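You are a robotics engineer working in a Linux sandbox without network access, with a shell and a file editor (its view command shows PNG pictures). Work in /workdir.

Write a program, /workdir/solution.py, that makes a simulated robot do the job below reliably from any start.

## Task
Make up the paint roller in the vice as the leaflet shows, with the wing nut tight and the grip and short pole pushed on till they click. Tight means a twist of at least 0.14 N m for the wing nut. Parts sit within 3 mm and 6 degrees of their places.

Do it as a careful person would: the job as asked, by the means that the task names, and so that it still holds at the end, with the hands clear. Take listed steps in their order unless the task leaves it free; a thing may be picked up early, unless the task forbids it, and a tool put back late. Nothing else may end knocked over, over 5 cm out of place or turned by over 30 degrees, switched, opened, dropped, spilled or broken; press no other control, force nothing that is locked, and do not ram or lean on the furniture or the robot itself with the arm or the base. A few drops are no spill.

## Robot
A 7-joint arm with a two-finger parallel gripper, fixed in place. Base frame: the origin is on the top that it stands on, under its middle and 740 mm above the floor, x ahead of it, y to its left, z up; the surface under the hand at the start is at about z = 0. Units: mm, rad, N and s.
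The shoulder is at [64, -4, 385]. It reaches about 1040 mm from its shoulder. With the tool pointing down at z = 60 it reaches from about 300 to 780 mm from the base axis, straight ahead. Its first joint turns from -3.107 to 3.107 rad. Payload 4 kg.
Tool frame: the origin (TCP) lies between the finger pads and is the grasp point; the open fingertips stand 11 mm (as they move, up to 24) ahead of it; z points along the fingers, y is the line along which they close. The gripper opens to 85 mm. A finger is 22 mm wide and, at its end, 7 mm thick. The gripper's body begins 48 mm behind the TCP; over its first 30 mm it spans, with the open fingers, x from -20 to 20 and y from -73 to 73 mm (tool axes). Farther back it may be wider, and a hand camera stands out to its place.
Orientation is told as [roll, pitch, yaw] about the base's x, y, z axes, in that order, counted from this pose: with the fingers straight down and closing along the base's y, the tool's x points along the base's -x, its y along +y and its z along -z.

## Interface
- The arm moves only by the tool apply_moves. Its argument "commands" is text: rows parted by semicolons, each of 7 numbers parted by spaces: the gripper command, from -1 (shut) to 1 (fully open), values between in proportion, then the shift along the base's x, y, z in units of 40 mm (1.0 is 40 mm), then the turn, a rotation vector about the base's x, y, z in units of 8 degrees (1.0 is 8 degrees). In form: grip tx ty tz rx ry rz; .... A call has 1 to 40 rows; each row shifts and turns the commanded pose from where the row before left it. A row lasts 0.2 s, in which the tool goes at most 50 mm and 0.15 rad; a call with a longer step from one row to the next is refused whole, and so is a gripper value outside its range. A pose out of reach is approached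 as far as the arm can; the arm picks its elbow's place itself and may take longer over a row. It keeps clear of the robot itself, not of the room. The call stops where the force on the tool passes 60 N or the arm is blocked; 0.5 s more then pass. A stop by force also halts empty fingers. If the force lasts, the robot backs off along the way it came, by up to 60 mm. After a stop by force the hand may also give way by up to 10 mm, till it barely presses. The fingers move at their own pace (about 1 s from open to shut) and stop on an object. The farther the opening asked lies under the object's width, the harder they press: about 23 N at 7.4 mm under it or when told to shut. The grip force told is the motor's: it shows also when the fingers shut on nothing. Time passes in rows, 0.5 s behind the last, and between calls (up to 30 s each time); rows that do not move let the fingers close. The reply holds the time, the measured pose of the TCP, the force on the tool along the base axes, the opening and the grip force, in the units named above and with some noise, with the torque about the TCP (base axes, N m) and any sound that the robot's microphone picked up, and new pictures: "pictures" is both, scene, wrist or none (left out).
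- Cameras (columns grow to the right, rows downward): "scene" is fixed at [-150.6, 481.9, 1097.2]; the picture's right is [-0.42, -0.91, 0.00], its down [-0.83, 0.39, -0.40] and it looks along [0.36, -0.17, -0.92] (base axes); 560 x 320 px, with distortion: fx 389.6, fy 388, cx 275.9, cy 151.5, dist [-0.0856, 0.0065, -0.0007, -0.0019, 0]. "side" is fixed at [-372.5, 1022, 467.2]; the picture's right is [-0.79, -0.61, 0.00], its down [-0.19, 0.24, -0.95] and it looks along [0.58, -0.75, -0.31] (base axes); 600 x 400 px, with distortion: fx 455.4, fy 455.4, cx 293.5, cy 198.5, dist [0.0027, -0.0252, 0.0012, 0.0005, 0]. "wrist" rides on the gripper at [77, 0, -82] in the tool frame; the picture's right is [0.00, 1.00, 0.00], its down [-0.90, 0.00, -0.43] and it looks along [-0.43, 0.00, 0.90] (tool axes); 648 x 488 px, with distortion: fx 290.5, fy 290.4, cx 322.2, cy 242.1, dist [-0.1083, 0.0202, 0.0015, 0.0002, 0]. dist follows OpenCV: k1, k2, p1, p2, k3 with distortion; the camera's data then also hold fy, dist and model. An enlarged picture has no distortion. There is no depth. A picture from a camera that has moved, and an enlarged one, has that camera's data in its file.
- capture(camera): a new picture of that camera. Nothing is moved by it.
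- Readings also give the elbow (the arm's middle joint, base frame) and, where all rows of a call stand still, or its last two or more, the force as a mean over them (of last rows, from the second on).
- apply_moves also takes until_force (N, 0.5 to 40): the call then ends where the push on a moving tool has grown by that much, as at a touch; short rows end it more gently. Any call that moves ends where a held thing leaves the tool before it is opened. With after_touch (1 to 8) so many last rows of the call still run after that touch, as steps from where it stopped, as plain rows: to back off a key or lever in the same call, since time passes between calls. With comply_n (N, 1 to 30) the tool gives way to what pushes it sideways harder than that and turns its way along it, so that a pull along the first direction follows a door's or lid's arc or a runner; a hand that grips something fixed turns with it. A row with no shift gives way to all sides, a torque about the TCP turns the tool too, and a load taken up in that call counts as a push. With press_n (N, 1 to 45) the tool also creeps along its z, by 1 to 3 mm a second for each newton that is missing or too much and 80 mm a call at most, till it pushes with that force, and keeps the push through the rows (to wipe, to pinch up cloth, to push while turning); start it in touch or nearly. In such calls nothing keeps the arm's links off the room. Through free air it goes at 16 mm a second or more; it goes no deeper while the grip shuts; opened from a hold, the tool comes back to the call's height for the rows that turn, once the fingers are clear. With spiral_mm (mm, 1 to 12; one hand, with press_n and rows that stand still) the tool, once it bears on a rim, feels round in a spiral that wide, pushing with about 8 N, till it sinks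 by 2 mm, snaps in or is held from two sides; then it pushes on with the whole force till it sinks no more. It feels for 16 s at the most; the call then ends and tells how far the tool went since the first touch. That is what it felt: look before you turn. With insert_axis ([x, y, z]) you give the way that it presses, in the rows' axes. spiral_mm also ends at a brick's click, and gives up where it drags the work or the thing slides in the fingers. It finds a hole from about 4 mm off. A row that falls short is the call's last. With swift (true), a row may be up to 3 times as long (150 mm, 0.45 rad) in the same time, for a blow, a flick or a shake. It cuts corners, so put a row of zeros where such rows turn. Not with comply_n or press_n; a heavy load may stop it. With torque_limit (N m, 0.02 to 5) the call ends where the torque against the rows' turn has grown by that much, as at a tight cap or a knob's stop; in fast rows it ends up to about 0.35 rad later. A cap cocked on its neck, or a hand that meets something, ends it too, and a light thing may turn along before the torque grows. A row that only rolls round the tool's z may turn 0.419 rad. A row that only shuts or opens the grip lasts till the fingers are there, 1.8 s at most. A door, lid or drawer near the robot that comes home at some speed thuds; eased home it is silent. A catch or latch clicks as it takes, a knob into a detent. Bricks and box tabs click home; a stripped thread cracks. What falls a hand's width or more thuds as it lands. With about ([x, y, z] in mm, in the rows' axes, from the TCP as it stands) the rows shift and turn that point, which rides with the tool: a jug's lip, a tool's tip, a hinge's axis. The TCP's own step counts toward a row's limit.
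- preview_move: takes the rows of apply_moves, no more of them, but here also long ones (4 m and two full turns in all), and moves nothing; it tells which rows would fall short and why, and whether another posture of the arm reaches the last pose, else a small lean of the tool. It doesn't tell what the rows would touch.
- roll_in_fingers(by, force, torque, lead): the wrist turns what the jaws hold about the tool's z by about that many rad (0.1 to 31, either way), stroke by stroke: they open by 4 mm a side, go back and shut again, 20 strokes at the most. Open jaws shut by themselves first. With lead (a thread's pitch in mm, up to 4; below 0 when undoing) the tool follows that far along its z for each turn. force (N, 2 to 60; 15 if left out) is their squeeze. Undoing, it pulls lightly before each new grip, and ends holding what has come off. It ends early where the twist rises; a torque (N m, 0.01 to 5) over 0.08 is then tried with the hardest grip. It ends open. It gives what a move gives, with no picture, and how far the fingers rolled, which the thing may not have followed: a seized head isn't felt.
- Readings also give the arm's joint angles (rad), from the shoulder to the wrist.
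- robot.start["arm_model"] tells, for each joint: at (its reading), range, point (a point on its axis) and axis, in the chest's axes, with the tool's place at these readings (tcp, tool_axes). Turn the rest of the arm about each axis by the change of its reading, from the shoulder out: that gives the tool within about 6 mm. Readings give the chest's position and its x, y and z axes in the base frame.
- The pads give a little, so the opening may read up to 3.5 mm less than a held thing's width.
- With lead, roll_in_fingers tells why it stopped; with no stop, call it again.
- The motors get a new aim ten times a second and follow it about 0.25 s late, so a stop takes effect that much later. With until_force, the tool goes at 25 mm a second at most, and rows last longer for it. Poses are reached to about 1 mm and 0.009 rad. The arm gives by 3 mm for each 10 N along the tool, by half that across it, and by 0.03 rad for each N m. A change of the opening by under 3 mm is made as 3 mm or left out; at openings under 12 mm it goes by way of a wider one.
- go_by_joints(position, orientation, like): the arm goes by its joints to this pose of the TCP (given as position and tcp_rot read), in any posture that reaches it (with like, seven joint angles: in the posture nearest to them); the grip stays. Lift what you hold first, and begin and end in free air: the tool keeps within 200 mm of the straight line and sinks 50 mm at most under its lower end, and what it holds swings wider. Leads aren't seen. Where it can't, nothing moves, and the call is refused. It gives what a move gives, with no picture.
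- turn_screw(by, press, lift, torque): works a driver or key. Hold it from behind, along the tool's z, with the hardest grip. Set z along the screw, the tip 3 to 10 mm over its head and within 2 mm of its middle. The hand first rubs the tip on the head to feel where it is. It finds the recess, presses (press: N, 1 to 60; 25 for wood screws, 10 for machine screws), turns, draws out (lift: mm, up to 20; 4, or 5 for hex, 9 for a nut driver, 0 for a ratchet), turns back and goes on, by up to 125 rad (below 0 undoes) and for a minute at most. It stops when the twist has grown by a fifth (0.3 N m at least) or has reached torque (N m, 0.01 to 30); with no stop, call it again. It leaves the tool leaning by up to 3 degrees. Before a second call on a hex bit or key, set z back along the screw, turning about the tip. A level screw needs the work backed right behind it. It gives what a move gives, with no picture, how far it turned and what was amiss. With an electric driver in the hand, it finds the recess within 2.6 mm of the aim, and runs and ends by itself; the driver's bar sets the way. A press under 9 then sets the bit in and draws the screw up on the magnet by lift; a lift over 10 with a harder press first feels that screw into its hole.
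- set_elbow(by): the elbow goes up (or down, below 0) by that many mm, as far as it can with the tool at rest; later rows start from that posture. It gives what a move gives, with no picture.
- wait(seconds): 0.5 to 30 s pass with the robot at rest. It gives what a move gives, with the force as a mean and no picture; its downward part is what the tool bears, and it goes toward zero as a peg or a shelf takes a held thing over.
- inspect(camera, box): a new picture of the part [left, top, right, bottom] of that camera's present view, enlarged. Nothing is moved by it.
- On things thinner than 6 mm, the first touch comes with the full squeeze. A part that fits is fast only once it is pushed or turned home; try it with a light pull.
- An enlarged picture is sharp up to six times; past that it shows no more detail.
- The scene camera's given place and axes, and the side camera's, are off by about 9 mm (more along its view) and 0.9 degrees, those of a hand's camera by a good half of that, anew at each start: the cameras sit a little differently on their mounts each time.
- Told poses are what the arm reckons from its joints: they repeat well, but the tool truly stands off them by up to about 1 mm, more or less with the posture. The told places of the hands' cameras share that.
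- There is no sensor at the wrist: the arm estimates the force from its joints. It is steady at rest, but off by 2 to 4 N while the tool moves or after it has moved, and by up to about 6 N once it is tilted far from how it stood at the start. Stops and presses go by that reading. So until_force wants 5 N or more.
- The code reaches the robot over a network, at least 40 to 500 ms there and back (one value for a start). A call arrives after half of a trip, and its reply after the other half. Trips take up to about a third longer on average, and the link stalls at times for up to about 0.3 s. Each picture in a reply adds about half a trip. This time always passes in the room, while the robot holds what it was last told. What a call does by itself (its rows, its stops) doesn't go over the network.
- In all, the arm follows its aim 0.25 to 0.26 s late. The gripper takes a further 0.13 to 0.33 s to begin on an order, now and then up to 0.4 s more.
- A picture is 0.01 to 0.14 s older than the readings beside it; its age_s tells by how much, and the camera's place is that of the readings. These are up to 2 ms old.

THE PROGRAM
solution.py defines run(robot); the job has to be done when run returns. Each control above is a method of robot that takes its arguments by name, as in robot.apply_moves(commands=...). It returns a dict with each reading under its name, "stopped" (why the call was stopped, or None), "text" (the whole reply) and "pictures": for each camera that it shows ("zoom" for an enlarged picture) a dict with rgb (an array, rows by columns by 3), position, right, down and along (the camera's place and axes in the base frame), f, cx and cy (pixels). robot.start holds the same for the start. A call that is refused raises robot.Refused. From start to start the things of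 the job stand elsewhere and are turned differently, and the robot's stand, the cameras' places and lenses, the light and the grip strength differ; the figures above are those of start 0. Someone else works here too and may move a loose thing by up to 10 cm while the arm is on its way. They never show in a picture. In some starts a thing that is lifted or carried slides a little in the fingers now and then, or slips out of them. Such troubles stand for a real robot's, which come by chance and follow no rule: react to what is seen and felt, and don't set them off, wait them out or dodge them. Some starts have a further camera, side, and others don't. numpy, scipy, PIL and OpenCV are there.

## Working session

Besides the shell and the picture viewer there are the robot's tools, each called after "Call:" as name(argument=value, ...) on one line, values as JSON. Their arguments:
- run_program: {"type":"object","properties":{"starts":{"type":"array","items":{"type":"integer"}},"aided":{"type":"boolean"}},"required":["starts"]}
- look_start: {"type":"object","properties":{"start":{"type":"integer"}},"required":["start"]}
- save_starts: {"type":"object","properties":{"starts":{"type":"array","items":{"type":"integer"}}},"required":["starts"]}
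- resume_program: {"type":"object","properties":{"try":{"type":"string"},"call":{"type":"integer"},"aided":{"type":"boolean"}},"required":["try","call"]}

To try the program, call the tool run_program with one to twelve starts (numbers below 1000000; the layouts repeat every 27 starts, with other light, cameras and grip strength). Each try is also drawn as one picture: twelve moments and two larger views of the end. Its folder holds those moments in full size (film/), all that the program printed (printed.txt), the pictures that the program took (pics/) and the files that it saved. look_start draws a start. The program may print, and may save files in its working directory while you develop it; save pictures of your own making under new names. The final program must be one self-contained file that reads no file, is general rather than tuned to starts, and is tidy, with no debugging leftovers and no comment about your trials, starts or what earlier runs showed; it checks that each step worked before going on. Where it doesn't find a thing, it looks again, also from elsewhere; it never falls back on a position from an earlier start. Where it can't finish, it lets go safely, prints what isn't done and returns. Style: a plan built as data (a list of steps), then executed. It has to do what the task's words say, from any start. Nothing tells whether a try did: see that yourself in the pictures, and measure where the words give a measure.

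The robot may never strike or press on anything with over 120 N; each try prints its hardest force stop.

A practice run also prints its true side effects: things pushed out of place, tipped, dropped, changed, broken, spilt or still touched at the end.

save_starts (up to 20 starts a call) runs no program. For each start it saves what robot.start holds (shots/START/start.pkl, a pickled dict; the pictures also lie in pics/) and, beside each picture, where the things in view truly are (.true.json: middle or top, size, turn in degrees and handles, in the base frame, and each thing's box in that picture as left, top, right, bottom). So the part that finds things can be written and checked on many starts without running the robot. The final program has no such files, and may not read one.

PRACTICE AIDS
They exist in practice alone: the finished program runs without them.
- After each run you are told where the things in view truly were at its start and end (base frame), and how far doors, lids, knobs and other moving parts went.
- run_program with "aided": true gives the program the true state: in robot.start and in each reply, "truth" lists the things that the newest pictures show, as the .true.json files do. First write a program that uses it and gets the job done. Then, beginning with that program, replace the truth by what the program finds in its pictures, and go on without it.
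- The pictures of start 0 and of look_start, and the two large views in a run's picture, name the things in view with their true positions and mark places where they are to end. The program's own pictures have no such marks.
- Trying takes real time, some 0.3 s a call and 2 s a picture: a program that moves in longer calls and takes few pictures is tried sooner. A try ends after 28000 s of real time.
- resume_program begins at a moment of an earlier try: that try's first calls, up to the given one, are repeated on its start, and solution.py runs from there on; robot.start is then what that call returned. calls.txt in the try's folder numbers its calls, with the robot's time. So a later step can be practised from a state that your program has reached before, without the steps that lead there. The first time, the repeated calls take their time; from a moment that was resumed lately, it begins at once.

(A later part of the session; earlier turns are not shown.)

```bash
cd /workdir; cat src/a_head.py src/b_kin.py src/c_shapes.py src/d_things.py
```

```text
"""Make up the paint roller that is clamped in the vice.

Order of the leaflet: spacer, lower hub, sleeve, upper hub, wing nut, grip, pole.
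Units are mm, rad and N. A frame is a 4 x 4 pose, in the robot's base unless said otherwise.
"""
import itertools
from dataclasses import dataclass, replace

import cv2
import numpy as np
from scipy.optimize import least_squares
from scipy.sparse.csgraph import dijkstra
from scipy.spatial.transform import Rotation

X, Y, UP = np.eye(3)
TOOL_DOWN = np.diag([-1.0, 1.0, -1.0])
inverse = np.linalg.inv


class Failed(Exception):
    """A step did not work."""


# ---------------------------------------------------------------- geometry

def vec(*values):
    return np.array(values, float)


def length(v):
    return np.linalg.norm(v, axis=-1)


def unit(v):
    return v / np.maximum(length(v), 1e-9)[..., None]


def heading(angle):
    """Level unit vector at this angle from the base's x."""
    return vec(np.cos(angle), np.sin(angle), 0)


def bearing(v):
    return np.arctan2(v[1], v[0])


def around(count):
    return np.arange(count) * 2 * np.pi / count


def ring(radius, count):
    """No shift, and so many level shifts of this length."""
    return [0 * X] + [radius * heading(angle) for angle in around(count)]


def wrap(angle):
    return (angle + np.pi) % (2 * np.pi) - np.pi


def turn(rotation_vector):
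    return Rotation.from_rotvec(np.array(rotation_vector, float)).as_matrix()


def turn_between(start, end):
    return Rotation.from_matrix(end @ np.swapaxes(start, -1, -2)).as_rotvec()


def axes_from(z, x):
    """Axes (columns) with this z and an x as near to the given one as can be."""
    z = unit(z)
    x = unit(x - z * np.dot(x, z))
    return np.stack([x, np.cross(z, x), z], -1)


def frame_at(position=(0, 0, 0), axes=np.eye(3)):
    frame = np.zeros(np.broadcast_shapes(np.shape(position)[:-1], axes.shape[:-2]) + (4, 4))
    frame[..., :3, :3], frame[..., :3, 3], frame[..., 3, 3] = axes, position, 1
    return frame


def shifted(frame, shift):
    return frame_at(frame[..., :3, 3] + shift, frame[..., :3, :3])


def spun(frame, angle):
    """The frame turned about its own z."""
    return frame @ frame_at(axes=turn(np.multiply.outer(angle, UP)))


def out_of(frame, points):
    """Points given in a frame (or in each of a stack of frames), in the frame's parent."""
    origin = frame[:3, 3] if frame.ndim == 2 else frame[..., None, :3, 3]
    return np.asarray(points, float) @ np.swapaxes(frame[..., :3, :3], -1, -2) + origin


def into(frame, points):
    return (points - frame[:3, 3]) @ frame[:3, :3]


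def between(start, end, step, angle):
    """Frames on the straight way from start to end, so far apart at most; start is left out."""
    shift, twist = end[:3, 3] - start[:3, 3], turn_between(start[:3, :3], end[:3, :3])
    count = max(1, int(np.ceil(max(length(shift) / step, length(twist) / angle))))
    share = np.arange(1, count + 1)[:, None] / count
    return frame_at(start[:3, 3] + share * shift, turn(share * twist) @ start[:3, :3])


def along_lines(starts, ends, step):
    """Evenly spread points on line segments, and the segments' directions there."""
    counts = np.ceil(length(ends - starts) / step).astype(int)
    which = np.repeat(np.arange(len(counts)), counts)
    share = (np.arange(len(which)) - (np.cumsum(counts) - counts)[which] + 0.5) / counts[which]
    runs = (ends - starts)[which]
    return starts[which] + share[:, None] * runs, unit(runs)


# ---------------------------------------------------------------- kinematics

class Kinematics:
    """The arm's chain, from robot.start. All methods work on stacks of postures."""

    def __init__(self, start):
        model = start["arm_model"]
        self.zero = np.array(model["at"], float)
        self.limit = np.array(model["range"], float)
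        chest = np.array(start["chest position"], float)
        self.points = np.array(model["point"], float) + chest
        self.axes = unit(np.array(model["axis"], float))
        self.tool = frame_at(model["tcp"] + chest, Rotation.from_matrix(np.transpose(model["tool_axes"])).as_matrix())
        self.points, self.axes, self.tool = (a[0] for a in self.chain(np.zeros((1, 7))))
        self.zero = np.zeros(7)
        self.shoulder = vec(*self.points[0, :2], self.points[1, 2])
        self.upper, self.fore, self.hand = np.diff(np.r_[self.points[[1, 3, 5], 2], self.tool[2, 3]])

    def chain(self, q):
        """Points on the joints' axes, those axes, and the tool's frame."""
        rot, shift = np.tile(np.eye(3), (len(q), 1, 1)), np.zeros((len(q), 3))
        points, axes = [], []
        for point, axis, angle in zip(self.points, self.axes, (q - self.zero).T):
            points.append(rot @ point + shift)
            axes.append(rot @ axis)
            rot = rot @ turn(angle[:, None] * axis)
            shift = points[-1] - rot @ point
        return np.stack(points, 1), np.stack(axes, 1), frame_at(shift, rot) @ self.tool

    def follow(self, q, frame, rounds=3):
        """The postures nearest to q with the tool at this frame, and whether they get there."""
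        for left in range(rounds, -1, -1):
            points, axes, tool = self.chain(q)
            tcp = tool[:, :3, 3]
            error = np.c_[(frame[..., :3, 3] - tcp) / 1000, turn_between(tool[:, :3, :3], frame[..., :3, :3])]
            if left:
                jac = np.concatenate([np.cross(axes, tcp[:, None] - points) / 1000, axes], -1)
                square = jac.transpose(0, 2, 1) @ jac + 1e-5 * np.eye(6)
                q = q + np.clip((jac @ np.linalg.solve(square, error[..., None]))[..., 0], -0.5, 0.5)
        return q, np.abs(error).max(-1) < 0.002

    def solve(self, frame, swivel, flip):
        """Postures with the elbow swung by swivel from upright; flip (1 or -1) is the wrist's bend."""
        reach = frame[:3, 3] - self.hand * frame[:3, 2] - self.shoulder
        line, span = unit(reach), length(reach)
        along = (span ** 2 + self.upper ** 2 - self.fore ** 2) / (2 * span)
        out = turn(np.outer(swivel, line)) @ unit(UP - line * line[2])
        upper = unit(line * along + out * np.sqrt(max(self.upper ** 2 - along ** 2, 1.0)))
        q = np.zeros((len(swivel), 7))
        q[:, 0], q[:, 1] = bearing(upper.T), np.arccos(upper[:, 2])
        rot = turn(q[:, :1] * UP) @ turn(q[:, 1:2] * Y)
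        for joint, link, sign in ((2, unit(reach - self.upper * upper), 1), (4, frame[None, :3, 2], flip)):
            local = (link[:, None] @ rot)[:, 0].T
            q[:, joint], q[:, joint + 1] = -bearing(sign * local), sign * np.arccos(np.clip(local[2], -1, 1))
            rot = rot @ turn(-q[:, joint, None] * UP) @ turn(q[:, joint + 1, None] * Y)
        rest = rot.transpose(0, 2, 1) @ frame[:3, :3] @ self.tool[:3, :3].T
        q[:, 6] = -bearing(rest[:, :, 0].T)
        return self.follow(q, frame)

    def room(self, q):
        """How far each posture is from the nearest end of a joint's range."""
        return np.minimum(q - self.limit[:, 0], self.limit[:, 1] - q).min(-1)


# ---------------------------------------------------------------- shapes

def polygon_distance(corners, points):
    """Distance of points in a plane from a polygon; below 0 inside it."""
    sides = np.roll(corners, -1, 0) - corners
    du, dv = points[:, :1] - corners[:, 0], points[:, 1:] - corners[:, 1]
    share = np.clip((du * sides[:, 0] + dv * sides[:, 1]) / (sides ** 2).sum(1), 0, 1)
    distance = np.hypot(du - share * sides[:, 0], dv - share * sides[:, 1]).min(1)
    crossed = ((dv < 0) != (dv < sides[:, 1])) & (sides[:, 1] * (dv * sides[:, 0] - du * sides[:, 1]) > 0)
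    return np.where(crossed.sum(1) % 2, -distance, distance)


class Turned:
    """A round solid about the z of its frame; the outline is a closed list of (radius, height)."""

    def __init__(self, outline, frame=np.eye(4)):
        self.outline, self.frame = np.array(outline, float), frame
        radii, heights = self.outline.T
        self.section = np.stack([np.where(radii > 0, radii, -1000), heights], 1)
        self.low, self.high = vec(-radii.max(), -radii.max(), heights.min()), vec(radii.max(), radii.max(), heights.max())

    def distance(self, points):
        return polygon_distance(self.section, np.stack([length(points[:, :2]), points[:, 2]], 1))

    def edges(self, eye, step):
        """Points and directions on the sharp rims, and on the flanks as outlined from the eye."""
        sides = unit(np.roll(self.outline, -1, 0) - self.outline)
        bends = (sides * np.roll(sides, 1, 0)).sum(1)
        for (radius, height), end, (dr, dz), bend in zip(self.outline, np.roll(self.outline, -1, 0), sides, bends):
            if radius > 0 and bend < 0.9:
                angles = around(int(2 * np.pi * radius / step) + 4)
                rim = np.stack([np.cos(angles), np.sin(angles), 0 * angles], 1)
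                yield radius * rim + height * UP, np.cross(UP, rim)
            graze = dz * radius + dr * (eye[2] - height)
            if radius > 0 and abs(graze) < abs(dz) * length(eye[:2]):
                angle = np.arccos(graze / (dz * length(eye[:2])))
                out = np.array([heading(bearing(eye) + angle), heading(bearing(eye) - angle)])
                yield along_lines(radius * out + height * UP, end[0] * out + end[1] * UP, step)


class Slab:
    """A polygon in the xy plane of its frame, drawn out from z = low to z = high."""

    def __init__(self, outline, low, high, frame=np.eye(4)):
        self.outline, self.frame = np.array(outline, float), frame
        self.low, self.high = vec(*self.outline.min(0), low), vec(*self.outline.max(0), high)

    def distance(self, points):
        gaps = np.stack([polygon_distance(self.outline, points[:, :2]),
                         np.maximum(self.low[2] - points[:, 2], points[:, 2] - self.high[2])], 1)
        return length(np.maximum(gaps, 0)) + np.minimum(gaps.max(1), 0)

    def edges(self, eye, step):
        low, high = (np.insert(self.outline, 2, z, 1) for z in (self.low[2], self.high[2]))
        yield along_lines(np.r_[low, high, low], np.r_[np.roll(low, 1, 0), np.roll(high, 1, 0), high], step)


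def box(xs, ys, zs):
    return Slab([(xs[0], ys[0]), (xs[1], ys[0]), (xs[1], ys[1]), (xs[0], ys[1])], *zs)


def rod(start, end, radius):
    run = vec(*end) - start
    return Turned([(0, 0), (radius, 0), (radius, length(run)), (0, length(run))],
                  frame_at(start, axes_from(run, vec(3, 2, 1))))


@dataclass(frozen=True, eq=False)
class Body:
    """Solids that belong together, at a place."""
    solids: tuple
    step: float = 10.0      # the spacing of points on their edges
    frame: np.ndarray = None
    trim: float = 0.0       # how much smaller they are taken to be
    crisp: float = 1.0      # how well their edges show in pictures

    def at(self, frame):
        return replace(self, frame=frame)

    @property
    def middle(self):
        """The middle of its first solid."""
        solid = self.solids[0]
        return out_of(self.frame @ solid.frame, (solid.low + solid.high) / 2)

    def distance(self, points, within):
        """Distance of points (n x 3) from the body; exact where it is less than within."""
        nearest = np.full(len(points), np.inf)
        if not len(points):
            return nearest
        low, high = points.min(0), points.max(0)
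        for solid in self.solids:
            frame = self.frame @ solid.frame
            middle, half = into(frame, (low + high) / 2), (high - low) / 2 @ np.abs(frame[:3, :3]) + within
            if (middle + half < solid.low).any() or (middle - half > solid.high).any():
                continue
            local = into(frame, points)
            out = np.maximum(solid.low - local, local - solid.high)
            near = np.maximum(np.maximum(out[:, 0], out[:, 1]), out[:, 2]) < within
            if near.any():
                nearest[near] = np.minimum(nearest[near], solid.distance(local[near]))
        return nearest + self.trim

    def edges(self, eye):
        points, directions = [], []
        for solid in self.solids:
            frame = self.frame @ solid.frame
            for local, along in solid.edges(into(frame, eye), self.step):
                points.append(out_of(frame, local))
                directions.append(along @ frame[:3, :3].T)
        return np.concatenate(points), np.concatenate(directions)


def hidden(eye, points, bodies, caution=0.0):
    """Which points the bodies hide from the eye, or come within this angle of hiding."""
    steps = 0.8 * 1.27 ** np.arange(26)
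    samples = (points[:, None] + unit(eye - points)[:, None] * steps[:, None]).reshape(-1, 3)
    nearest = np.min([body.distance(samples, caution * steps[-1]) for body in bodies], 0).reshape(-1, len(steps))
    return ((nearest < caution * steps - 0.15) & (steps < length(eye - points)[:, None])).any(1)


def balls_in(low, high, margin):
    """Balls (x, y, z, radius) that fill a box, and its corners, all grown by the margin."""
    low, high = np.minimum(low, high), np.maximum(low, high)
    radius = (high - low).min() / 2
    spans = [np.linspace(a + radius, b - radius, 1 + int(np.ceil((b - a - 2 * radius) / (1.5 * radius) - 0.01)))
             for a, b in zip(low, high)]
    return ([(*centre, radius + margin) for centre in itertools.product(*spans)]
            + [(*corner, margin) for corner in itertools.product(*zip(low, high))])


def fingertip(opening):
    """How far the fingertips stand ahead of the TCP."""
    return np.interp(opening, [20, 36, 46, 54, 68, 85], [24, 23.5, 22, 20.6, 17.5, 11])


def hand_balls(opening):
    """The gripper and its camera as balls in the tool's frame."""
    tip, half, wide = fingertip(opening), opening / 2, 57 + opening * 0.19
    balls = [(0, 0, z, 46) for z in (-95, -120, -145, -170)]
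    for low, high, margin in (((70, -13, -106), (96, 13, -80), 4), ((30, -45, -157), (73, 45, -137), 4),
                              ((30, -15, -137), (85, 15, -106), 4), ((-54, -19, -115), (-30, 19, -79), 4),
                              ((-20, -wide, -85), (20, wide, -48), 2)):
        balls += balls_in(low, high, margin)
    for side in (1, -1):
        balls += balls_in((-11, side * half, tip - 37), (11, side * (half + 7), tip), 0)
        balls += [(x, side * half, tip - back, 0) for x, back in
                  ((0, 0), (-5.5, 0), (5.5, 0), *itertools.product((-11, 11), (6, 12, 18)))]
        balls += balls_in((-11, side * (half + 2), tip - 40), (11, side * (half + 17), tip - 17), 0)
        balls += balls_in((-18, side * half * 0.8, -52), (18, side * (half + wide + 17) / 2, tip - 42), 1)
    return np.array(balls)


# ---------------------------------------------------------------- the things of the job
# The bench's frame stands on the top under the axle; the shank points along its -y.

AXLE_TIP, SHANK_TIP, SHANK_HEIGHT = 250.2, 155.3, 148.0
LEVEL = axes_from(-Y, X)
FLIP = turn(np.pi * X)
AXLE = Turned([(0, 45), (3, 45), (3, 53), (6, 53), (6, 55), (3, 55), (3, AXLE_TIP - 2.4), (2, AXLE_TIP), (0, AXLE_TIP)])
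SHANK = Turned([(0, 80), (3, 80), (3, 104.2), (5.4, 106.6), (5.4, 109), (3, 109), (3, SHANK_TIP - 2.4), (2, SHANK_TIP),
                (0, SHANK_TIP)], frame_at((0, 0, SHANK_HEIGHT), LEVEL))
WIRE = Body((AXLE, SHANK, rod((0, -70, 47), (0, -70, 141), 3), rod((0, -62, 39), (0, -8, 39), 3),
             rod((0, -70, 141), (0, -78, 148), 3)), 3.0)
VICE = Body((box((-49, 49), (-85, 4), (0, 7.5)), box((3, 9), (-59, -19), (38, 48)), box((-9, -3), (-59, -19), (38, 48)),
             box((-27, 27), (-57, -22), (8, 44)), rod((60, -67, 22), (60, -13, 22), 2),
             rod((27, -40, 22), (62, -40, 22), 3.5)), 5.0)
ROOM = Body((box((325, 900), (-1500, 1500), (0, 1500)), box((-1500, 900), (-1500, -710), (0, 1500)),
             box((120, 325), (500, 1000), (0, 280))))
TOP = Body((box((-435, 325), (-710, 1000), (-40, 0)),))
LEAFLET_FACE = Body((Slab([(0, -212), (305, -212), (305, 212), (0, 212)], -2, 0, frame_at((0, 0, 1.5), turn(-1.052 * Y))),), 12.0)
LEAFLET = Body((Slab([(-1, 0), (196, 0), (151, 268)], -213, 213, frame_at(axes=LEVEL)),))


@dataclass(frozen=True)
class Hold:
    """A stretch along a part's axis where the pads can take it."""
    width: float
    start: float
    end: float
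    cost: float = 0.0


@dataclass(frozen=True, eq=False)
class Part:
    """A loose part; its axis is its z."""
    name: str
    body: Body
    colours: tuple
    rests: tuple            # the frames in which it can lie, the handiest first
    holds: tuple
    seat: np.ndarray        # its frame when in place, in the bench's frame
    out: np.ndarray         # the way off its rod, in the bench's frame
    run: float              # how far that way it leaves the rod
    slide: float = 0.0      # how far it may be left to slide home by itself
    clicks: bool = False
    winged: bool = False    # it is held along its x only
    reverse: np.ndarray = None      # a move that maps it onto itself, end for end
    cradles: tuple = ()     # where along it cradles carry it
    mark: Body = None       # the stretch that has those colours, if not all of it

    def lies(self, rest, count):
        """The frames of a rest, turned so many ways about the vertical where that makes a difference."""
        return spun(frame_at(), around(1 if abs(rest[2, 2]) > 0.9 and not self.winged else count)) @ rest

    def rolls(self, frame):
        """This frame, and those into which a winged part on its side can roll from there."""
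        others = spun(frame, WING_ROLL * vec(1, -1, 2, -2)) if self.winged and abs(frame[2, 2]) < 0.5 else []
        return [frame] + [other for other in others if abs(other[2, 0]) < 1.3 * WING_ROLL]

    def on_wing(self, frame):
        """Whether it has rolled so that one wing is down on the top."""
        return self.winged and abs(frame[2, 2]) < 0.3 and abs(frame[2, 0]) > WING_ROLL / 2 and frame[2, 3] < 9


def lying(height, middle, tilt=0.0):
    """The frame of a part on its side, with this place on its axis at this height."""
    return frame_at((0, 0, height), LEVEL @ turn(tilt * X)) @ frame_at((0, 0, -middle))


def cradles_at(places):
    return Body(tuple(box((-23, 23), (-30, 17), (place - 7, place + 7)) for place in places))


def tinted(*tint):
    """A colour: it tells how much tones, relative to those of the wooden top, are like it, from 0 to 1."""
    return lambda tones: np.clip(1.4 * (1 - length(tones[..., 1:] - tint) / length(tint)), 0, 1)


def pale(tones):
    """How much tones are like the fleece: lighter and less red than the wood, but not grey."""
    light, red, yellow = np.moveaxis(tones, -1, 0)
    return np.clip([8 * light, -35 * red, 1.5 + 15 * (yellow - red)], 0, 1).prod(0)


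def bored(tones):
    """How much the cells of a map are like the sleeve's end: a dark bore in a light rim."""
    light = cv2.blur(tones[..., 0], (2, 2))
    rim, bore = ([np.roll(light, shift[:2].round().astype(int), (0, 1)) for shift in ring(cells, 12)[1:]] for cells in (11.5, 6))
    middles = np.clip(4 * np.subtract(rim, bore).min(0) - 1.2, 0, 1.5)
    return cv2.dilate(middles, cv2.getStructuringElement(cv2.MORPH_ELLIPSE, (25, 25)))


GREY, STEEL = tinted(-0.13, -0.25), tinted(-0.05, -0.16)
RED, YELLOW = tinted(0.8, -0.15), tinted(0.09, 0.39)
WING = [(7, 2.7), (12.9, 5.1), (18, 13.1), (16.9, 21.1), (12.1, 22), (7, 14.3)]
WING_ROLL = 0.31

SPACER = Part("spacer", Body((Turned([(3.45, 1), (4.5, 0), (10.12, 0), (10.12, 10.1), (4.5, 10.1), (3.45, 9.1)]),), 1.5), (GREY,),
              (frame_at(), lying(10, 5)), (Hold(20, 0, 10),), frame_at((0, 0, 55)), UP, AXLE_TIP - 55,
              slide=170, reverse=frame_at((0, 0, 10), FLIP))
LOWER_HUB = Part("lower hub", Body((Turned([(3.4, 1), (5, 0), (23, 0), (23, 8), (18.75, 8), (18.75, 21.75), (16.6, 28),
                                            (5, 28), (3.4, 27)]),), 3.0), (RED,),
                 (frame_at(), lying(20, 14, 0.32), frame_at((0, 0, 28), FLIP)), (Hold(37.5, 9, 22), Hold(46, 0, 8, 0.5)),
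                 frame_at((0, 0, 65)), UP, AXLE_TIP - 65, slide=150)
SLEEVE = Part("sleeve", Body((Turned([(19, 0), (20.85, 0), (20.85, 150), (19, 150)]),
                              Turned([(20.85, 0), (25.25, 0), (27.25, 3.5), (27.25, 146.5), (25.25, 150), (20.85, 150)])),
                             4.0, crisp=0.75),
              (pale, bored), (frame_at(), lying(27, 75)), (Hold(54, 120, 148), Hold(54, 85, 115, 0.5)), frame_at((0, 0, 73)), UP,
              AXLE_TIP - 73, reverse=frame_at((0, 0, 150), FLIP))
UPPER_HUB = replace(LOWER_HUB, name="upper hub", rests=LOWER_HUB.rests[::-1],
                    holds=(Hold(46, 0, 8), Hold(37.5, 9, 22, 0.5)), seat=frame_at((0, 0, 231), FLIP), run=AXLE_TIP - 203, slide=0)
NUT = Part("wing nut", Body((Turned([(3, 0.9), (3.9, 0), (6.95, 0), (6.95, 16.1), (3.9, 16.1), (3, 15.2)]),
                             Slab(WING, -1.5, 1.5, frame_at(axes=LEVEL)),
                             Slab(vec(-1, 1) * WING, -1.5, 1.5, frame_at(axes=LEVEL))), 1.2), (GREY, STEEL),
           (frame_at(), lying(7, 11), frame_at((0, 0, 22), FLIP)), (Hold(36, 10.2, 16.2),), frame_at((0, 0, 238)), UP, AXLE_TIP - 238, winged=True)
GRIP = Part("grip", Body((Turned([(4, 0), (9, 0), (12.1, 6), (13.2, 14), (14, 22), (12.9, 30), (11.7, 38), (12.9, 50),
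                                  (14, 62), (14.6, 80), (14.4, 95), (15.2, 108), (15.9, 122), (15.7, 125), (9, 125), (9, 92),
                                  (4, 92)]),), 3.0), (GREY,),
            (lying(14.5, 62, -0.025), lying(30, 62)),
            (Hold(29, 40, 62), Hold(29, 56, 78, 0.3), Hold(29, 80, 102, 2), Hold(28, 12, 32, 3), Hold(31, 104, 124, 3)),
            frame_at((0, -109, SHANK_HEIGHT), LEVEL), -Y, SHANK_TIP - 109, clicks=True, cradles=(22, 100))
POLE = Part("pole", Body((Turned([(0, 0), (6.5, 0), (8.7, 5), (8.7, 34), (13.2, 34), (13.2, 58), (11, 64), (9.8, 64),
                                  (9.8, 129), (12.5, 129), (14, 133), (14, 158), (12.3, 163), (12.3, 282), (13.5, 282),
                                  (13.5, 350), (10, 360), (0, 360)]),), 4.0, crisp=0.8), (YELLOW,),
            (lying(13.8, 180), lying(30, 180)),
            (Hold(24.6, 169, 191), Hold(24.6, 195, 217, 2), Hold(28, 136, 156, 3), Hold(24.6, 225, 247, 5)),
            frame_at((0, -198.5, SHANK_HEIGHT), LEVEL), -Y, 35.5,
            clicks=True, cradles=(98, 252), mark=Body((rod((0, 0, 163), (0, 0, 282), 12.3),), 4.0))
PARTS = (SLEEVE, POLE, GRIP, LOWER_HUB, UPPER_HUB, SPACER, NUT)
```

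```bash
cd /workdir; cat src/e_sight.py src/f_arm.py
```

```text
# ---------------------------------------------------------------- pictures

class View:
    """A picture with its camera. mount: the camera's shift and turn from its told place, in its own axes."""

    def __init__(self, picture, mount=np.zeros(6), hand=np.zeros((0, 4))):
        self.rgb, self.hand = np.ascontiguousarray(picture["rgb"], np.uint8), hand
        axes = np.array([picture["right"], picture["down"], picture["along"]], float).T
        self.told = frame_at(picture["position"], Rotation.from_matrix(axes).as_matrix())
        self.lens = np.array([[picture["f"], 0, picture["cx"] - 0.5],
                              [0, picture.get("fy", picture["f"]), picture["cy"] - 0.5], [0, 0, 1]], float)
        self.dist = np.array(picture.get("dist", [0] * 5), float)
        self.remount(mount)
        red, green, blue = cv2.split(np.log(cv2.GaussianBlur(self.rgb.astype(np.float32), (0, 0), 0.7) + 12))
        self.tones = cv2.merge([(red + green + blue) / 3, red - green, green - blue])

    def remount(self, mount):
        self.frame = self.told @ frame_at(mount[:3], turn(mount[3:]))
        self.eye = self.frame[:3, 3]

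    def project(self, points):
        """Pixels of points; far outside the picture for what the camera does not face."""
        local = into(self.frame, points)
        x, y = (local[..., k] / np.maximum(local[..., 2], 1e-3) for k in (0, 1))
        k1, k2, p1, p2, k3 = self.dist
        r2 = np.minimum(x * x + y * y, 4)
        gain = 1 + r2 * (k1 + r2 * (k2 + r2 * k3))
        bent = np.stack([x * gain + 2 * p1 * x * y + p2 * (r2 + 2 * x * x),
                         y * gain + 2 * p2 * x * y + p1 * (r2 + 2 * y * y)], -1)
        return np.where(r2[..., None] < 4, bent * np.diag(self.lens)[:2] + self.lens[:2, 2], -1e4)

    def rays(self, pixels):
        pixels = np.asarray(pixels, float)
        flat = cv2.undistortPointsIter(pixels.reshape(-1, 1, 2), self.lens, self.dist, None, None, (3, 20, 1e-5))
        return unit(np.insert(flat.reshape(pixels.shape), 2, 1, -1) @ self.frame[:3, :3].T)

    def on_level(self, pixels, height):
        rays = self.rays(pixels)
        return self.eye + rays * (height - self.eye[2]) / np.minimum(rays[..., 2:], -1e-3)

    def past_hand(self, rays):
        """Which rays (n x 3) miss the hand."""
        centres = self.hand[:, :3] - self.eye
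        reach = rays @ centres.T
        return ~((reach > 0) & (length(centres) ** 2 - reach ** 2 < self.hand[:, 3] ** 2)).any(1)

    def shows(self, points, bodies, caution=0.0):
        """Which points (n x 3) are in the picture, with neither the hand nor a body before them."""
        pixels = self.project(points)
        shown = ((pixels > 2) & (pixels < vec(*self.rgb.shape[1::-1]) - 3)).all(1)
        shown &= self.past_hand(unit(points - self.eye))
        shown[shown] = ~hidden(self.eye, points[shown], bodies, caution)
        return shown

    def sample(self, image, pixels):
        pixels = pixels.astype(np.float32)
        return cv2.remap(image, pixels[..., 0], pixels[..., 1], cv2.INTER_LINEAR, borderMode=cv2.BORDER_REPLICATE)


def nearest_edges(view, points, directions, reach, tint):
    """Look across model edges for edges in the picture.

    Gives the way across each (in space), how far off the picture's edge lies that way, how clear it is, and how far
    off counts as near."""
    across = unit(np.cross(directions, points - view.eye))
    pixels = view.project(points)
    per_mm, along = view.project(points + across) - pixels, view.project(points + directions) - pixels
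    pixel = 1 / np.median(length(per_mm))
    reach = max(reach, 2 * pixel)
    step = max(reach / 16, 0.6 * pixel)
    offsets = np.arange(-int(reach / step) - 2, int(reach / step) + 3) * step
    line = pixels[:, None] + offsets[:, None] * per_mm[:, None]
    tones = sum(view.sample(view.tones, line + k * step * along[:, None]) for k in (-2, 0, 2)) / 3
    change = length((tones[:, 2:] - tones[:, :-2]) * tint)
    before, here, after = change[:, :-2], change[:, 1:-1], change[:, 2:]
    clear = here ** 2 / (here ** 2 + 0.035 ** 2) * ((here >= before) & (here > after))
    best = (np.arange(len(points)),
            np.argmax(clear * here ** 0.3 * np.exp(-2 * (offsets[2:-2] / reach) ** 2), 1))
    fine = 0.5 * (before - after)[best] / np.minimum((before + after - 2 * here)[best], -1e-6)
    return across, offsets[2:-2][best[1]] + step * np.clip(fine, -1, 1), clear[best], reach / 3


def edges_found(gaps, clear, tolerance):
    return np.sum(clear * np.exp(-0.5 * (gaps / tolerance) ** 2))


def fit(body, views, loose, reaches, others=(), about=None, tint=(0.5, 1.5, 1.5)):
    """Move a body till its edges lie on those of the pictures; gives it and the share of edges found beyond chance.

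    loose: how far it may well be shifted along, and turned about, the axes of the frame `about` (if left out: the
    base's axes through its middle). reaches: how far to look, round by round."""
    about = frame_at(body.middle) if about is None else about
    start, loose, moved = inverse(about) @ body.frame, vec(*loose), np.zeros(6)
    axes, pivot = about[:3, :3], about[:3, 3]
    for reach in reaches:
        rows, gaps, weights, scales, chance = [], [], [], [], 0.0
        for view in views:
            points, directions = body.edges(view.eye)
            shown = view.shows(points, [body, *others])
            points, directions = points[shown], directions[shown]
            if len(points) > 5:
                across, gap, clear, scale = nearest_edges(view, points, directions, reach, tint)
                rows.append(np.c_[across @ axes, np.cross(points - pivot, across) @ axes] * loose)
                gaps.append(gap), weights.append(clear), scales.append(0 * gap + scale)
                for beside in (-5, -2.5, 2.5, 5) if reach == reaches[-1] else ():
                    chance += edges_found(*nearest_edges(view, points + beside * reach * across, directions, reach, tint)[1:]) / 4
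        if not rows:
            return body, 0.0
        rows, gaps, weights, scales = map(np.concatenate, (rows, gaps, weights, scales))
        change = np.zeros(6)
        for _ in range(5):
            trust = weights / (scales ** 2 + (gaps - rows @ change) ** 2) * 100 / max(len(gaps), 100)
            change = np.linalg.solve((rows.T * trust) @ rows + np.eye(6), (rows.T * trust) @ gaps - moved)
        moved = moved + change
        shift, twist = (moved * loose).reshape(2, 3)
        body = body.at(about @ frame_at(shift, turn(twist)) @ start)
    found = edges_found(gaps - rows @ change, weights, scales)
    return body, float((found - chance) / (max(len(gaps), 60) - chance) / body.crisp)


# ---------------------------------------------------------------- the arm

ROOMY = 25.0
OVER_LOOSE_THINGS = 165.0
JOINT_WEIGHTS = vec(1.5, 1.5, 1, 1, 0.7, 0.7, 0.4)
COLUMN = Body((rod((60, 0, 0), (60, 0, 440), 58),), frame=np.eye(4))
STAND = Body((box((-112, 112), (-132, 222), (0, 102)), rod((-60, 175, 0), (-50, 180, 860), 50),
              box((-115, 55), (110, 260), (800, 950))), frame=np.eye(4))


def gaps(points, radii, bodies):
    """For each set of balls (n x m x 3, with m radii): the least gap to the bodies, ROOMY at most."""
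    least = np.full(len(points), ROOMY)
    for group in (radii < 12, radii >= 12):
        if group.any():
            chosen = points[:, group]
            for body in bodies:
                distance = body.distance(chosen.reshape(-1, 3), ROOMY + radii[group].max())
                least = np.minimum(least, (distance.reshape(chosen.shape[:2]) - radii[group]).min(1))
    return least


def lowest(frames, balls):
    """The height of the lowest of the balls, which ride on each of these frames."""
    return (out_of(frames, balls[:, :3])[..., 2] - balls[:, 3]).min(1)


def skin(body):
    """Points all over a body, as balls without size."""
    eyes = out_of(body.frame, [5000 * heading(angle) for angle in around(3)])
    coarse = replace(body, step=9.0)
    return np.insert(np.unique(np.concatenate([coarse.edges(eye)[0] for eye in eyes]).round(1), axis=0), 3, 0, 1)


@dataclass(frozen=True, eq=False)
class Route:
    """A way (frames of the tool, with straight moves between them) and the posture to begin it in."""
    cost: float
    way: np.ndarray
    posture: np.ndarray


class Arm:
    """Moves the arm, clear of the bodies in `things` (name: body)."""

    def __init__(self, robot, things):
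        self.robot, self.things, self.kinematics = robot, things, Kinematics(robot.start)
        self.reply, self.opening, self.load, self.heard = robot.start, 85.0, None, ""
        self.aim, self.chance = self.measured, np.random.default_rng(0)

    @property
    def measured(self):
        return frame_at(self.reply["position"], Rotation.from_euler("xyz", self.reply["tcp_rot"]).as_matrix() @ TOOL_DOWN)

    @property
    def joints(self):
        return np.array(self.reply["joint angles"], float)

    @property
    def width(self):
        return float(self.reply["grip_width"])

    @property
    def force(self):
        return np.array(self.reply.get("mean force", self.reply["contact_force"]), float)

    def bodies(self, skip=()):
        return [COLUMN, STAND] + [body for name, body in self.things.items() if name not in skip]

    def balls(self):
        """The hand as it is now, with what it holds, in the tool's frame."""
        return np.r_[hand_balls(self.width), skin(self.load)] if self.load else hand_balls(self.width)

    def hand_gap(self, frames, balls, skip=()):
        """The gap left round balls that ride on the tool, at each frame; below 0 where they hit the top."""
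        above = lowest(frames, balls)
        return np.where(above < -0.2, above, gaps(out_of(frames, balls[:, :3]), balls[:, 3], self.bodies(skip)))

    def link_gap(self, q):
        """The gap left round the links, for each posture."""
        points, _, tool = self.kinematics.chain(q)
        shoulder, elbow, wrist = points[:, 1], points[:, 3], points[:, 5]
        upper = np.linspace(shoulder, elbow, 9, axis=1)[:, 2:]
        lower = np.concatenate([np.linspace(elbow, wrist, 7, axis=1),
                                np.linspace(wrist, tool[:, :3, 3], 7, axis=1)[:, 1:4]], 1)
        hand = out_of(tool, [(0, 0, -10), (30, 0, -80)])
        folded = length(hand[:, :, None] - upper[:, None]).min((1, 2)) - 135
        return np.min([gaps(upper, np.full(7, 64.0), self.bodies()[1:]), folded, lower[..., 2].min(1) - 60,
                       gaps(lower, np.r_[np.full(7, 58.0), 52, 50, 48], self.bodies())], 0)

    def posture_for(self, way):
        """The best posture in which to begin a way of straight moves, and its cost; None if there is none."""
        swivel = np.tile([0, 0.3, -0.3, 0.6, -0.6, 0.9, -0.9, 1.25, -1.25], 2)
        first, good = self.kinematics.solve(way[0], swivel, np.repeat([1, -1], 9))
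        good &= self.kinematics.room(first) > 0.08
        if not good.any():
            return None
        track, cost, good = [first[good]], np.abs(swivel[good]), good[good]
        for start, end in zip(way, way[1:]):
            for frame in between(start, end, 35, 0.2):
                q, reached = self.kinematics.follow(track[-1], frame)
                good &= reached & (np.abs(q - track[-1]).max(1) < 0.45)
                track.append(q)
        track = np.array(track)
        room = self.kinematics.room(track).min(0)
        gap = self.link_gap(track.reshape(-1, 7)).reshape(len(track), -1).min(0)
        good &= (room > 0.08) & (gap > 0) & (track[..., 3].min(0) > 0.3)
        cost += (0.25 * length((track[0] - self.joints) * JOINT_WEIGHTS) + 4 * np.maximum(0.3 - room, 0)
                 + 1 - gap / ROOMY)
        best = np.argmin(np.where(good, cost, np.inf))
        return (track[0, best], cost[best]) if good[best] else None

    def choose(self, options, slack=1.0):
        """Of options (cost, way), the cheapest route that the arm can follow, or None."""
        best = None
        for cost, way in sorted(options, key=lambda option: option[0]):
            if best and cost + slack >= best.cost:
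                break
            found = self.posture_for(way)
            if found and (not best or cost + found[1] < best.cost):
                best = Route(cost + found[1], np.array(way), found[0])
        return best

    def path_to(self, goal, height):
        """Postures from here to the goal with free straight joint moves between them, or None.

        Away from its ends the path keeps the hand above this height."""
        kinematics, balls, ends = self.kinematics, self.balls(), np.array([self.joints, goal])
        end_tools = kinematics.chain(ends)[2]
        hand_gaps, link_gaps = self.hand_gap(end_tools, balls), self.link_gap(ends)

        def free(q):
            tool = kinematics.chain(q)[2]
            apart = tool[:, None, :3, 3] - end_tools[:, :3, 3]
            for_hand = np.minimum((hand_gaps - 3 + 0.15 * length(apart)).min(1), 18)
            for_links = np.minimum((link_gaps - 5 + 30 * length((q[:, None] - ends)[..., :4])).min(1), 8)
            floor = np.minimum((lowest(end_tools, balls) - 5 + 0.8 * length(apart[..., :2])).min(1), height)
            return (self.hand_gap(tool, balls) > for_hand) & (self.link_gap(q) > for_links) & (lowest(tool, balls) > floor)

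        raised = [kinematics.follow(ends, shifted(end_tools, rise * UP - back * end_tools[:, :3, 2]), 8)[0]
                  for rise, back in itertools.product((0, 60, 150, 280), (0, 60, 140))][1:]
        upright = [np.linspace(*ends, 5) * vec(1, 0, 1, 0, 1, 1, 1) + vec(0, lean, 0, bend, 0, 0, 0)
                   for lean, bend in itertools.product((0.05, 0.4), (0.7, 1.3))]
        middles = ends[0] + self.chance.random((120, 1)) * (ends[1] - ends[0])
        middles += self.chance.normal(size=(120, 7)) * self.chance.random((120, 1)) * 0.7 - vec(0, 0.3, 0, 0.2, 0, 0, 0)
        swung = [ends + angle * joint for angle in (0.25, -0.25, 0.6, -0.6) for joint in np.eye(7)[:3]]
        nodes = np.concatenate(raised + upright + swung + [middles])
        nodes = np.r_[ends, nodes[(kinematics.room(nodes) > 0.06) & free(nodes)]]
        places, checked = kinematics.chain(nodes)[2][:, :3, 3], set()
        spans = length((nodes[:, None] - nodes) * JOINT_WEIGHTS)
        costs = 0.5 * spans + length(places[:, None] - places) / 200 + 0.15
        for _ in range(600):
            total, before = dijkstra(costs, indices=1, return_predecessors=True)
            if not np.isfinite(total[0]):
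                break
            path = [0]
            while path[-1] != 1:
                path.append(before[path[-1]])
            for a, b in set(zip(path, path[1:])) - checked:
                if not free(np.linspace(nodes[a], nodes[b], int(6 + spans[a, b] / 0.035))[1:-1]).all():
                    costs[a, b] = costs[b, a] = np.inf
                    break
                checked.add((a, b))
            else:
                return nodes[path]
        return None

    def travel(self, route):
        """Go through free air to the beginning of a route."""
        for height in (OVER_LOOSE_THINGS, 18, 18):
            path = self.path_to(route.posture, height)
            if path is not None:
                break
        else:
            raise Failed("there is no free way for the arm")
        for start, end in zip(path, path[1:]):
            for q in np.linspace(start, end, 2 + int(np.abs((end - start) * JOINT_WEIGHTS).max() / 0.7))[1:]:
                self.hop(q, route.way[0] if np.allclose(q, route.posture) else None)

    def hop(self, q, frame=None, splits=3):
        """Go by the joints to a posture near by; in shorter hops if the robot refuses."""
        frame = self.kinematics.chain(q[None])[2][0] if frame is None else frame
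        angles = Rotation.from_matrix(frame[:3, :3] @ TOOL_DOWN).as_euler("xyz")
        try:
            self.aim = frame
            self.call("go_by_joints", position=frame[:3, 3].tolist(), orientation=angles.tolist(), like=q.tolist())
        except Failed:
            note("hop refused", self.joints, q, self.measured[:3, 3], frame[:3, 3])
            if not splits:
                raise
            self.hop((self.joints + q) / 2, None, splits - 1)
            self.hop(q, frame, splits - 1)
        self.expect_arrival()

    def call(self, control, **arguments):
        try:
            self.reply = getattr(self.robot, control)(**arguments)
        except self.robot.Refused as refusal:
            self.aim = self.measured
            raise Failed(f"the robot refused a move: {refusal}") from None
        self.heard += str(self.reply.get("heard", ""))
        if self.ended_early:
            self.aim = self.measured

    @property
    def ended_early(self):
        return bool(self.reply["stopped"]) or "out of reach" in self.reply["text"]

    def expect_arrival(self):
        if self.ended_early:
            raise Failed(f"a move ended early: {self.reply['stopped'] or 'out of reach'}")

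    def rows(self, frames, rest=1, **options):
        """Lead the tool through these frames, one a row, and rest; tells whether nothing stopped it."""
        grip, rows = self.opening / 42.5 - 1, []
        for frame in [*frames, *[frames[-1] if len(frames) else self.aim] * rest]:
            shift, twist = frame[:3, 3] - self.aim[:3, 3], turn_between(self.aim[:3, :3], frame[:3, :3])
            rows.append(" ".join(f"{value:.5f}" for value in (grip, *shift / 40, *np.degrees(twist) / 8)))
            self.aim = frame
        for first in range(0, len(rows), 40):
            self.call("apply_moves", commands="; ".join(rows[first:first + 40]), **options)
            if self.ended_early:
                return False
        return True

    def move(self, frame, step=15.0):
        """Go straight to a frame."""
        self.rows(between(self.aim, frame, step, 0.1))
        self.expect_arrival()

    def steer(self, frame):
        """Go straight to a frame near by, and make up for what the arm misses it by."""
        self.move(frame, 6.0)
        for _ in range(2):
            measured = self.measured
            miss, twist = frame[:3, 3] - measured[:3, 3], turn_between(measured[:3, :3], frame[:3, :3])
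            if 0.35 < length(miss) + 50 * length(twist) < 3:
                self.move(frame_at(self.aim[:3, 3] + 0.7 * miss, turn(0.7 * twist) @ self.aim[:3, :3]))

    def feel(self, frame, force, step):
        """Go straight toward a frame till the push grows by this force; tells whether it got there."""
        return self.rows(between(self.aim, frame, step, 0.05), 2, until_force=force)

    def relax(self):
        """Stop pushing on whatever is in touch."""
        self.rows([self.measured])

    def set_opening(self, opening):
        self.opening = float(np.clip(opening, 0, 85))
        self.rows([])
        self.rows([], 2)
```

```bash
cd /workdir; cat src/g_top.py src/h_eyes.py
```

```text
# ---------------------------------------------------------------- the bench top, as several pictures show it

class Plan:
    """A square grid on a level above the top."""

    def __init__(self, middle, half, cell, height):
        self.cell, self.corner = cell, vec(middle[0] - half, middle[1] - half, height)
        cells = np.arange(int(2 * half / cell))
        self.points = self.place(np.stack(np.meshgrid(cells, cells), -1))

    def place(self, cells):
        return self.corner + np.insert(np.asarray(cells, float), 2, 0, -1) * self.cell

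    def lay(self, view, image, bodies):
        """An image of the view laid on the grid, and the cells that it shows from above, with no body near behind."""
        coarse = self.points[2::5, 2::5]
        coarse = coarse + (coarse - view.eye) * min(self.corner[2], 60) / (view.eye[2] - self.corner[2])
        shown = view.shows(coarse.reshape(-1, 3), bodies, 0.12).reshape(coarse.shape[:2])
        shown &= unit(view.eye - coarse)[..., 2] > 0.6
        shown = cv2.resize(shown.astype(np.float32), self.points.shape[:2]) > 0.99
        return view.sample(image, view.project(self.points)), shown


def off_wood(tones, shown):
    """How far the colour of each cell is from that of most cells."""
    return length(tones[..., 1:] - np.median(tones[shown][:, 1:], 0))


def grain_matches(views, middle, bodies, reach):
    """Marks in the top that two views show: the views' numbers and the rays, in the cameras' axes."""
    plan, half, layers, matches = Plan(middle, 400, 1.25, 0), 8, [], []
    for view in views:
        tones, shown = plan.lay(view, view.tones, bodies)
        wood = shown & (off_wood(cv2.blur(tones, (9, 9)), shown) < 0.12)
        grain = cv2.GaussianBlur(tones[..., 0], (0, 0), 0.8) - cv2.GaussianBlur(tones[..., 0], (0, 0), 3)
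        inner = np.pad(cv2.erode(wood.astype(np.uint8), np.ones((19, 19)))[40:-40, 40:-40], 40)
        layers.append((grain, inner))
    for first, (grain, inner) in enumerate(layers):
        marks = cv2.goodFeaturesToTrack(grain, 70, 0.01, 12, mask=inner, blockSize=7)
        for (x, y), second in itertools.product([] if marks is None else marks[:, 0].astype(int), range(len(views))):
            if second == first or not layers[second][1][y, x]:
                continue
            wide = half + reach
            likeness = cv2.matchTemplate(layers[second][0][y - wide:y + wide + 1, x - wide:x + wide + 1],
                                         grain[y - half:y + half + 1, x - half:x + half + 1], cv2.TM_CCOEFF_NORMED)
            _, best, _, (column, row) = cv2.minMaxLoc(likeness)
            if best < 0.7 or min(column, row) == 0 or max(column, row) == 2 * reach:
                continue
            peak = likeness[row - 1:row + 2, column - 1:column + 2].astype(float)
            mixed = (peak[0, 0] + peak[2, 2] - peak[0, 2] - peak[2, 0]) / 4
            curve = [[np.diff(peak[1], 2)[0], mixed], [mixed, np.diff(peak[:, 1], 2)[0]]]
            if np.linalg.eigvalsh(curve)[1] < -0.03:
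                fine = np.linalg.solve(curve, [peak[1, 0] - peak[1, 2], peak[0, 1] - peak[2, 1]]) / 2
                there = plan.place(vec(x + column, y + row) - reach + fine)
                matches.append((first, second, unit(into(views[first].frame, plan.place((x, y)))),
                                unit(into(views[second].frame, there))))
    if len(matches) < 40:
        raise Failed("the pictures of the top have too little in common")
    return map(np.array, zip(*matches))


def calibrate(views, middle, bodies):
    """How the hand's camera sits on its mount: so that all views agree on the marks in the top."""
    told, scale, values = np.array([view.told for view in views]), vec(1, 1, 1, 2e-3, 2e-3, 2e-3), np.zeros(6)

    def misses(values):
        mount, slack = values[:6] * scale, values[6:].reshape(-1, 6) * scale * 0.3
        frames = told @ frame_at(mount[:3], turn(mount[3:]))
        frames = frames @ frame_at(slack[:, :3], turn(slack[:, 3:])) if len(slack) else frames
        rays = (frames[first, :3, :3] @ first_rays[..., None])[..., 0]
        marks = frames[first, :3, 3] - rays * frames[first, 2:3, 3] / rays[:, 2:]
        seen = (unit(marks - frames[second, :3, 3])[:, None] @ frames[second, :3, :3])[:, 0]
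        return np.r_[500 * (seen - second_rays).ravel(), 0.03 * values[:6], 0.7 * values[6:]]

    for reach, tolerances in ((18, (4.0, 1.0)), (3, (0.4,))):
        first, second, first_rays, second_rays = grain_matches(views, middle, bodies, reach)
        for tolerance in tolerances:
            guess = np.r_[values[:6], np.zeros(6 * len(views) * (tolerance < 1))]
            values = least_squares(misses, guess, loss="cauchy", f_scale=tolerance).x
        for view in views:
            view.remount(values[:6] * scale)
    return values[:6] * scale


class Map:
    """The tones of what lies on the top, relative to its wood, level by level, as most of the views show them.

    usual: an earlier map, and the bodies in it that account for all the parts."""

    def __init__(self, views, bench, fixtures, usual=None):
        self.views, self.fixtures, self.middle, self.levels = views, fixtures, out_of(bench, (0, -60, 0)), {}
        self.plan, self.usual = self.plan_at(0), usual
        cells = self.plan.points
        self.on_top = TOP.at(bench).distance(cells.reshape(-1, 3), 5).reshape(cells.shape[:2]) < 5
        laid = [self.plan.lay(view, view.tones, fixtures) for view in views]
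        self.woods = [np.median(tones[shown & self.on_top], 0) for tones, shown in laid]
        tones, seen = self.merge(0)
        wood = (seen & (length(tones[..., 1:]) < 0.13)).astype(np.float32)
        self.drift = cv2.blur(tones * wood[..., None], (45, 45)) / (cv2.blur(wood, (45, 45))[..., None] + 0.02)

    def plan_at(self, height):
        return Plan(self.middle, 600, 2.0, height)

    def merge(self, height, others=()):
        layers, plan, unseen = [], self.plan_at(height), np.float32(99)
        for view, wood in zip(self.views, self.woods):
            tones, shown = plan.lay(view, view.tones, [*self.fixtures, *others])
            layers.append(np.where((shown & self.on_top)[..., None], tones - wood, unseen))
        layers = np.sort(layers, 0)
        count = (layers < unseen).sum(0, keepdims=True)
        middle = (np.take_along_axis(layers, (count - 1) // 2, 0) + np.take_along_axis(layers, count // 2, 0))[0] / 2
        return middle * (count[0] > 0), count[0, ..., 0] > 0

    def tones(self, height, known):
        """The tones on about this level, with the known bodies left out."""
        height = 20 * int(height / 20) + 10
        if height not in self.levels:
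            tones, seen = self.merge(height)
            self.levels[height] = (tones - self.drift) * seen[..., None]
        return self.levels[height] * self.uncovered(height, known)[..., None]

    def uncovered(self, height, known):
        """The cells where no known body comes near this level."""
        covered = np.zeros(self.on_top.shape, np.uint8)
        for piece in (replace(body, solids=(solid,)) for body in known for solid in body.solids):
            heights = skin(piece)[:, 2]
            if heights.min() - 60 < height < heights.max() + 40:
                cv2.fillConvexPoly(covered, self.shadow(piece, self.plan.corner), 1)
        return cv2.dilate(covered, np.ones((5, 5))) == 0

    def shadow(self, body, corner):
        """The cells of the outline of a body, from above."""
        cells = (body.edges(body.frame[:3, 3] + 5000 * UP)[0] - corner)[:, :2] / self.plan.cell
        return cv2.convexHull(cells.round().astype(np.int32))

    def likeness(self, part, height, known):
        """How much each cell of a level looks like the part; less where it has always looked so."""
        tones = self.tones(height, known)
        alike = np.max([colour(tones) for colour in part.colours], 0).astype(np.float32)
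        if self.usual:
            earlier, bodies = self.usual
            alike -= 0.7 * np.minimum(alike, cv2.dilate(earlier.likeness(part, height, bodies), np.ones((5, 5))))
        return alike

    def guesses(self, part, known):
        """Where and how a part may lie, best first: (match, body)."""
        found, mark = [], part.mark or part.body
        for rest in part.rests:
            points = skin(mark.at(rest))[:, :3]
            reach = length(points[:, :2]).max()
            widest = points[length(points[:, :2]) > reach - 0.2, 2].max()
            alike = self.likeness(part, widest, known)
            taller = self.likeness(part, widest + 40, known) * (points[:, 2].max() < 23)
            half = int(reach / self.plan.cell) + 8
            for frame in part.lies(rest, 2 * max(8, int(reach / 4))):
                inside = np.zeros((2 * half + 1,) * 2, np.float32)
                cv2.fillConvexPoly(inside, self.shadow(mark.at(frame), vec(-1, -1, 0) * half * self.plan.cell), 1)
                border = cv2.dilate(inside, np.ones((13, 13))) - cv2.dilate(inside, np.ones((3, 3)))
                match = (cv2.filter2D(alike - 0.4 * taller, -1, inside / inside.sum())
                         - cv2.filter2D(alike, -1, border / border.sum()))
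                for _ in range(8):
                    _, best, _, cell = cv2.minMaxLoc(match)
                    found.append((best, part.body.at(shifted(frame, self.plan.place(cell)))))
                    cv2.circle(match, cell, half, 0, -1)
        return sorted(found, key=lambda guess: -guess[0])

    def clutter(self, known):
        """Whatever else stands on the top, as blocks to keep clear of."""
        tones, seen = self.merge(10, known)
        tints = (tones - self.drift)[..., 1:]
        taken = seen & self.uncovered(10, known) & ((length(tints) > 0.22) | (tints.sum(-1) < -0.17))
        taken = cv2.morphologyEx(taken.astype(np.uint8), cv2.MORPH_OPEN, np.ones((5, 5)))
        taken = cv2.morphologyEx(cv2.dilate(taken, np.ones((11, 11))), cv2.MORPH_CLOSE, np.ones((15, 15)))
        outlines = cv2.findContours(taken, cv2.RETR_EXTERNAL, cv2.CHAIN_APPROX_SIMPLE)[0]
        corners = [self.plan.place(cv2.approxPolyDP(outline, 1.5, True)[:, 0]) for outline in outlines]
        return Body(tuple(Slab(outline[:, :2], 0, 70) for outline in corners), frame=np.eye(4))


# ---------------------------------------------------------------- looking with the hand's camera

SIGHT = turn(0.14 * Y)
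PAD = [(-10.75, -27), (10.75, -27), (10.75, 6.75), (7.5, 10), (-7.5, 10), (-10.75, 6.75)]
OPEN_PADS = Body(tuple(Slab(PAD, *sorted((side * inner, side * outer)), frame_at(axes=LEVEL))
                       for side in (1, -1) for inner, outer in ((42.5, 43.87), (43.87, 49.24))), 1.5)
PADS_SEEM_OFF = vec(0, -0.72, -0.77)       # along the camera's axes


class Eyes:
    """Takes the hand's camera to where it sees a place, and takes pictures."""

    def __init__(self, arm):
        self.arm, self.mount = arm, np.zeros(6)
        self.first = arm.robot.start["pictures"]["wrist"]
        self.places = [inverse(arm.measured) @ View(self.first).told]

    @property
    def camera(self):
        """The camera's told place in the tool's frame."""
        mean = np.mean(self.places, 0)
        return frame_at(mean[:3, 3], Rotation.from_matrix(mean[:3, :3]).as_matrix())

    def tool_at(self, view):
        return view.told @ inverse(self.camera)

    def view(self, picture):
        balls = hand_balls(self.arm.width)
        balls = balls[balls[:, 2] > -80]
        view = View(picture, self.mount, np.c_[out_of(self.arm.measured, balls[:, :3]), balls[:, 3] + 1])
        self.places.append(inverse(self.arm.measured) @ view.told)
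        return view

    def picture(self):
        return self.view(self.arm.robot.capture(camera="wrist")["pictures"]["wrist"])

    def pretend(self, rgb):
        """A view of these pixels from where the camera is now."""
        right, down, along, position = (self.arm.measured @ self.camera)[:3].T
        return View(dict(self.first, rgb=rgb, position=position, right=right, down=down, along=along), self.mount)

    def zoom(self, points, margin=6.0):
        """An enlarged picture of these points and the margin round them."""
        view = self.pretend(self.first["rgb"])
        size = vec(*view.rgb.shape[1::-1])
        pixels = np.clip(view.project(points), 0, size)
        low, high = pixels.min(0), pixels.max(0)
        border = margin * view.lens[0, 0] / length(points - view.eye).min()
        half = size / 2 * np.clip(((high - low + 2 * border) / size).max(), 1 / 6, 1)
        middle = np.clip((low + high) / 2, half, size - half)
        corners = np.r_[middle - half, middle + half].round().astype(int).tolist()
        return self.view(self.arm.robot.inspect(camera="wrist", box=corners)["pictures"]["zoom"])

    def calibrate(self, views, middle):
        """Find how the camera sits: from the marks in the top for what is far, from the open pads for what is near."""
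        self.mount = calibrate(views, middle, [STAND, COLUMN])
        view, tool = self.pretend(np.mean([view.rgb for view in views], 0)), self.arm.measured
        pads, score = fit(OPEN_PADS.at(tool), [view], (3, 3, 3, 0, 0, 0), (4, 2, 1, 0.7))
        if score > 0.5:
            near, far = into(view.frame, tool[:3, 3])[2], np.mean([length(other.eye - middle) for other in views])
            miss = (pads.frame - tool)[:3, 3] @ view.frame[:3, :3] - PADS_SEEM_OFF
            miss[:2] *= far / (far - near)
            self.mount += np.r_[-miss, np.cross(UP, miss) / far]
        for view in views:
            view.remount(self.mount)

    def face(self, target, distance, tilt, side, azimuth=None, wanted=None, skip=()):
        """Look at the target from about this distance, tilt off the vertical and side; azimuth: the tool's own turn.

        wanted: points that no body but those in skip should hide."""
        arm, camera, options = self.arm, self.camera[:3, 3], []
        azimuths = around(8) + side if azimuth is None else azimuth + vec(0, 0.3, -0.3, 0.8, -0.8, np.pi)
        for farther, steeper, aside in itertools.product((0, 60, 140), (0, -0.25, 0.25), around(8)):
            toward = -UP * np.cos(tilt + steeper) - heading(side + aside) * np.sin(tilt + steeper)
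            eye = target - toward * (distance + farther)
            cost = farther / 80 + 4 * abs(steeper) + 3 * abs(wrap(aside)) * np.sin(tilt)
            if wanted is not None:
                cost += 10 * hidden(eye, wanted, arm.bodies((*skip, "unknown", "clutter")), 0.13).mean()
            for angle in azimuths:
                axes = axes_from(toward, heading(angle)) @ SIGHT
                turned = 1 + axes[2, 2] if azimuth is None else 2 * abs(wrap(angle - azimuth))
                options.append((cost + turned, [frame_at(eye - axes @ camera, axes)]))
        options.sort(key=lambda option: option[0])
        for first in range(0, len(options), 48):
            batch = options[first:first + 48]
            room = arm.hand_gap(np.array([way[0] for _, way in batch]), arm.balls())
            found = arm.choose([option for option, gap in zip(batch, room) if gap > 20], 0.6)
            if found:
                arm.travel(found)
                return arm.rows([], 2)
        raise Failed("there is no place to look from")
```

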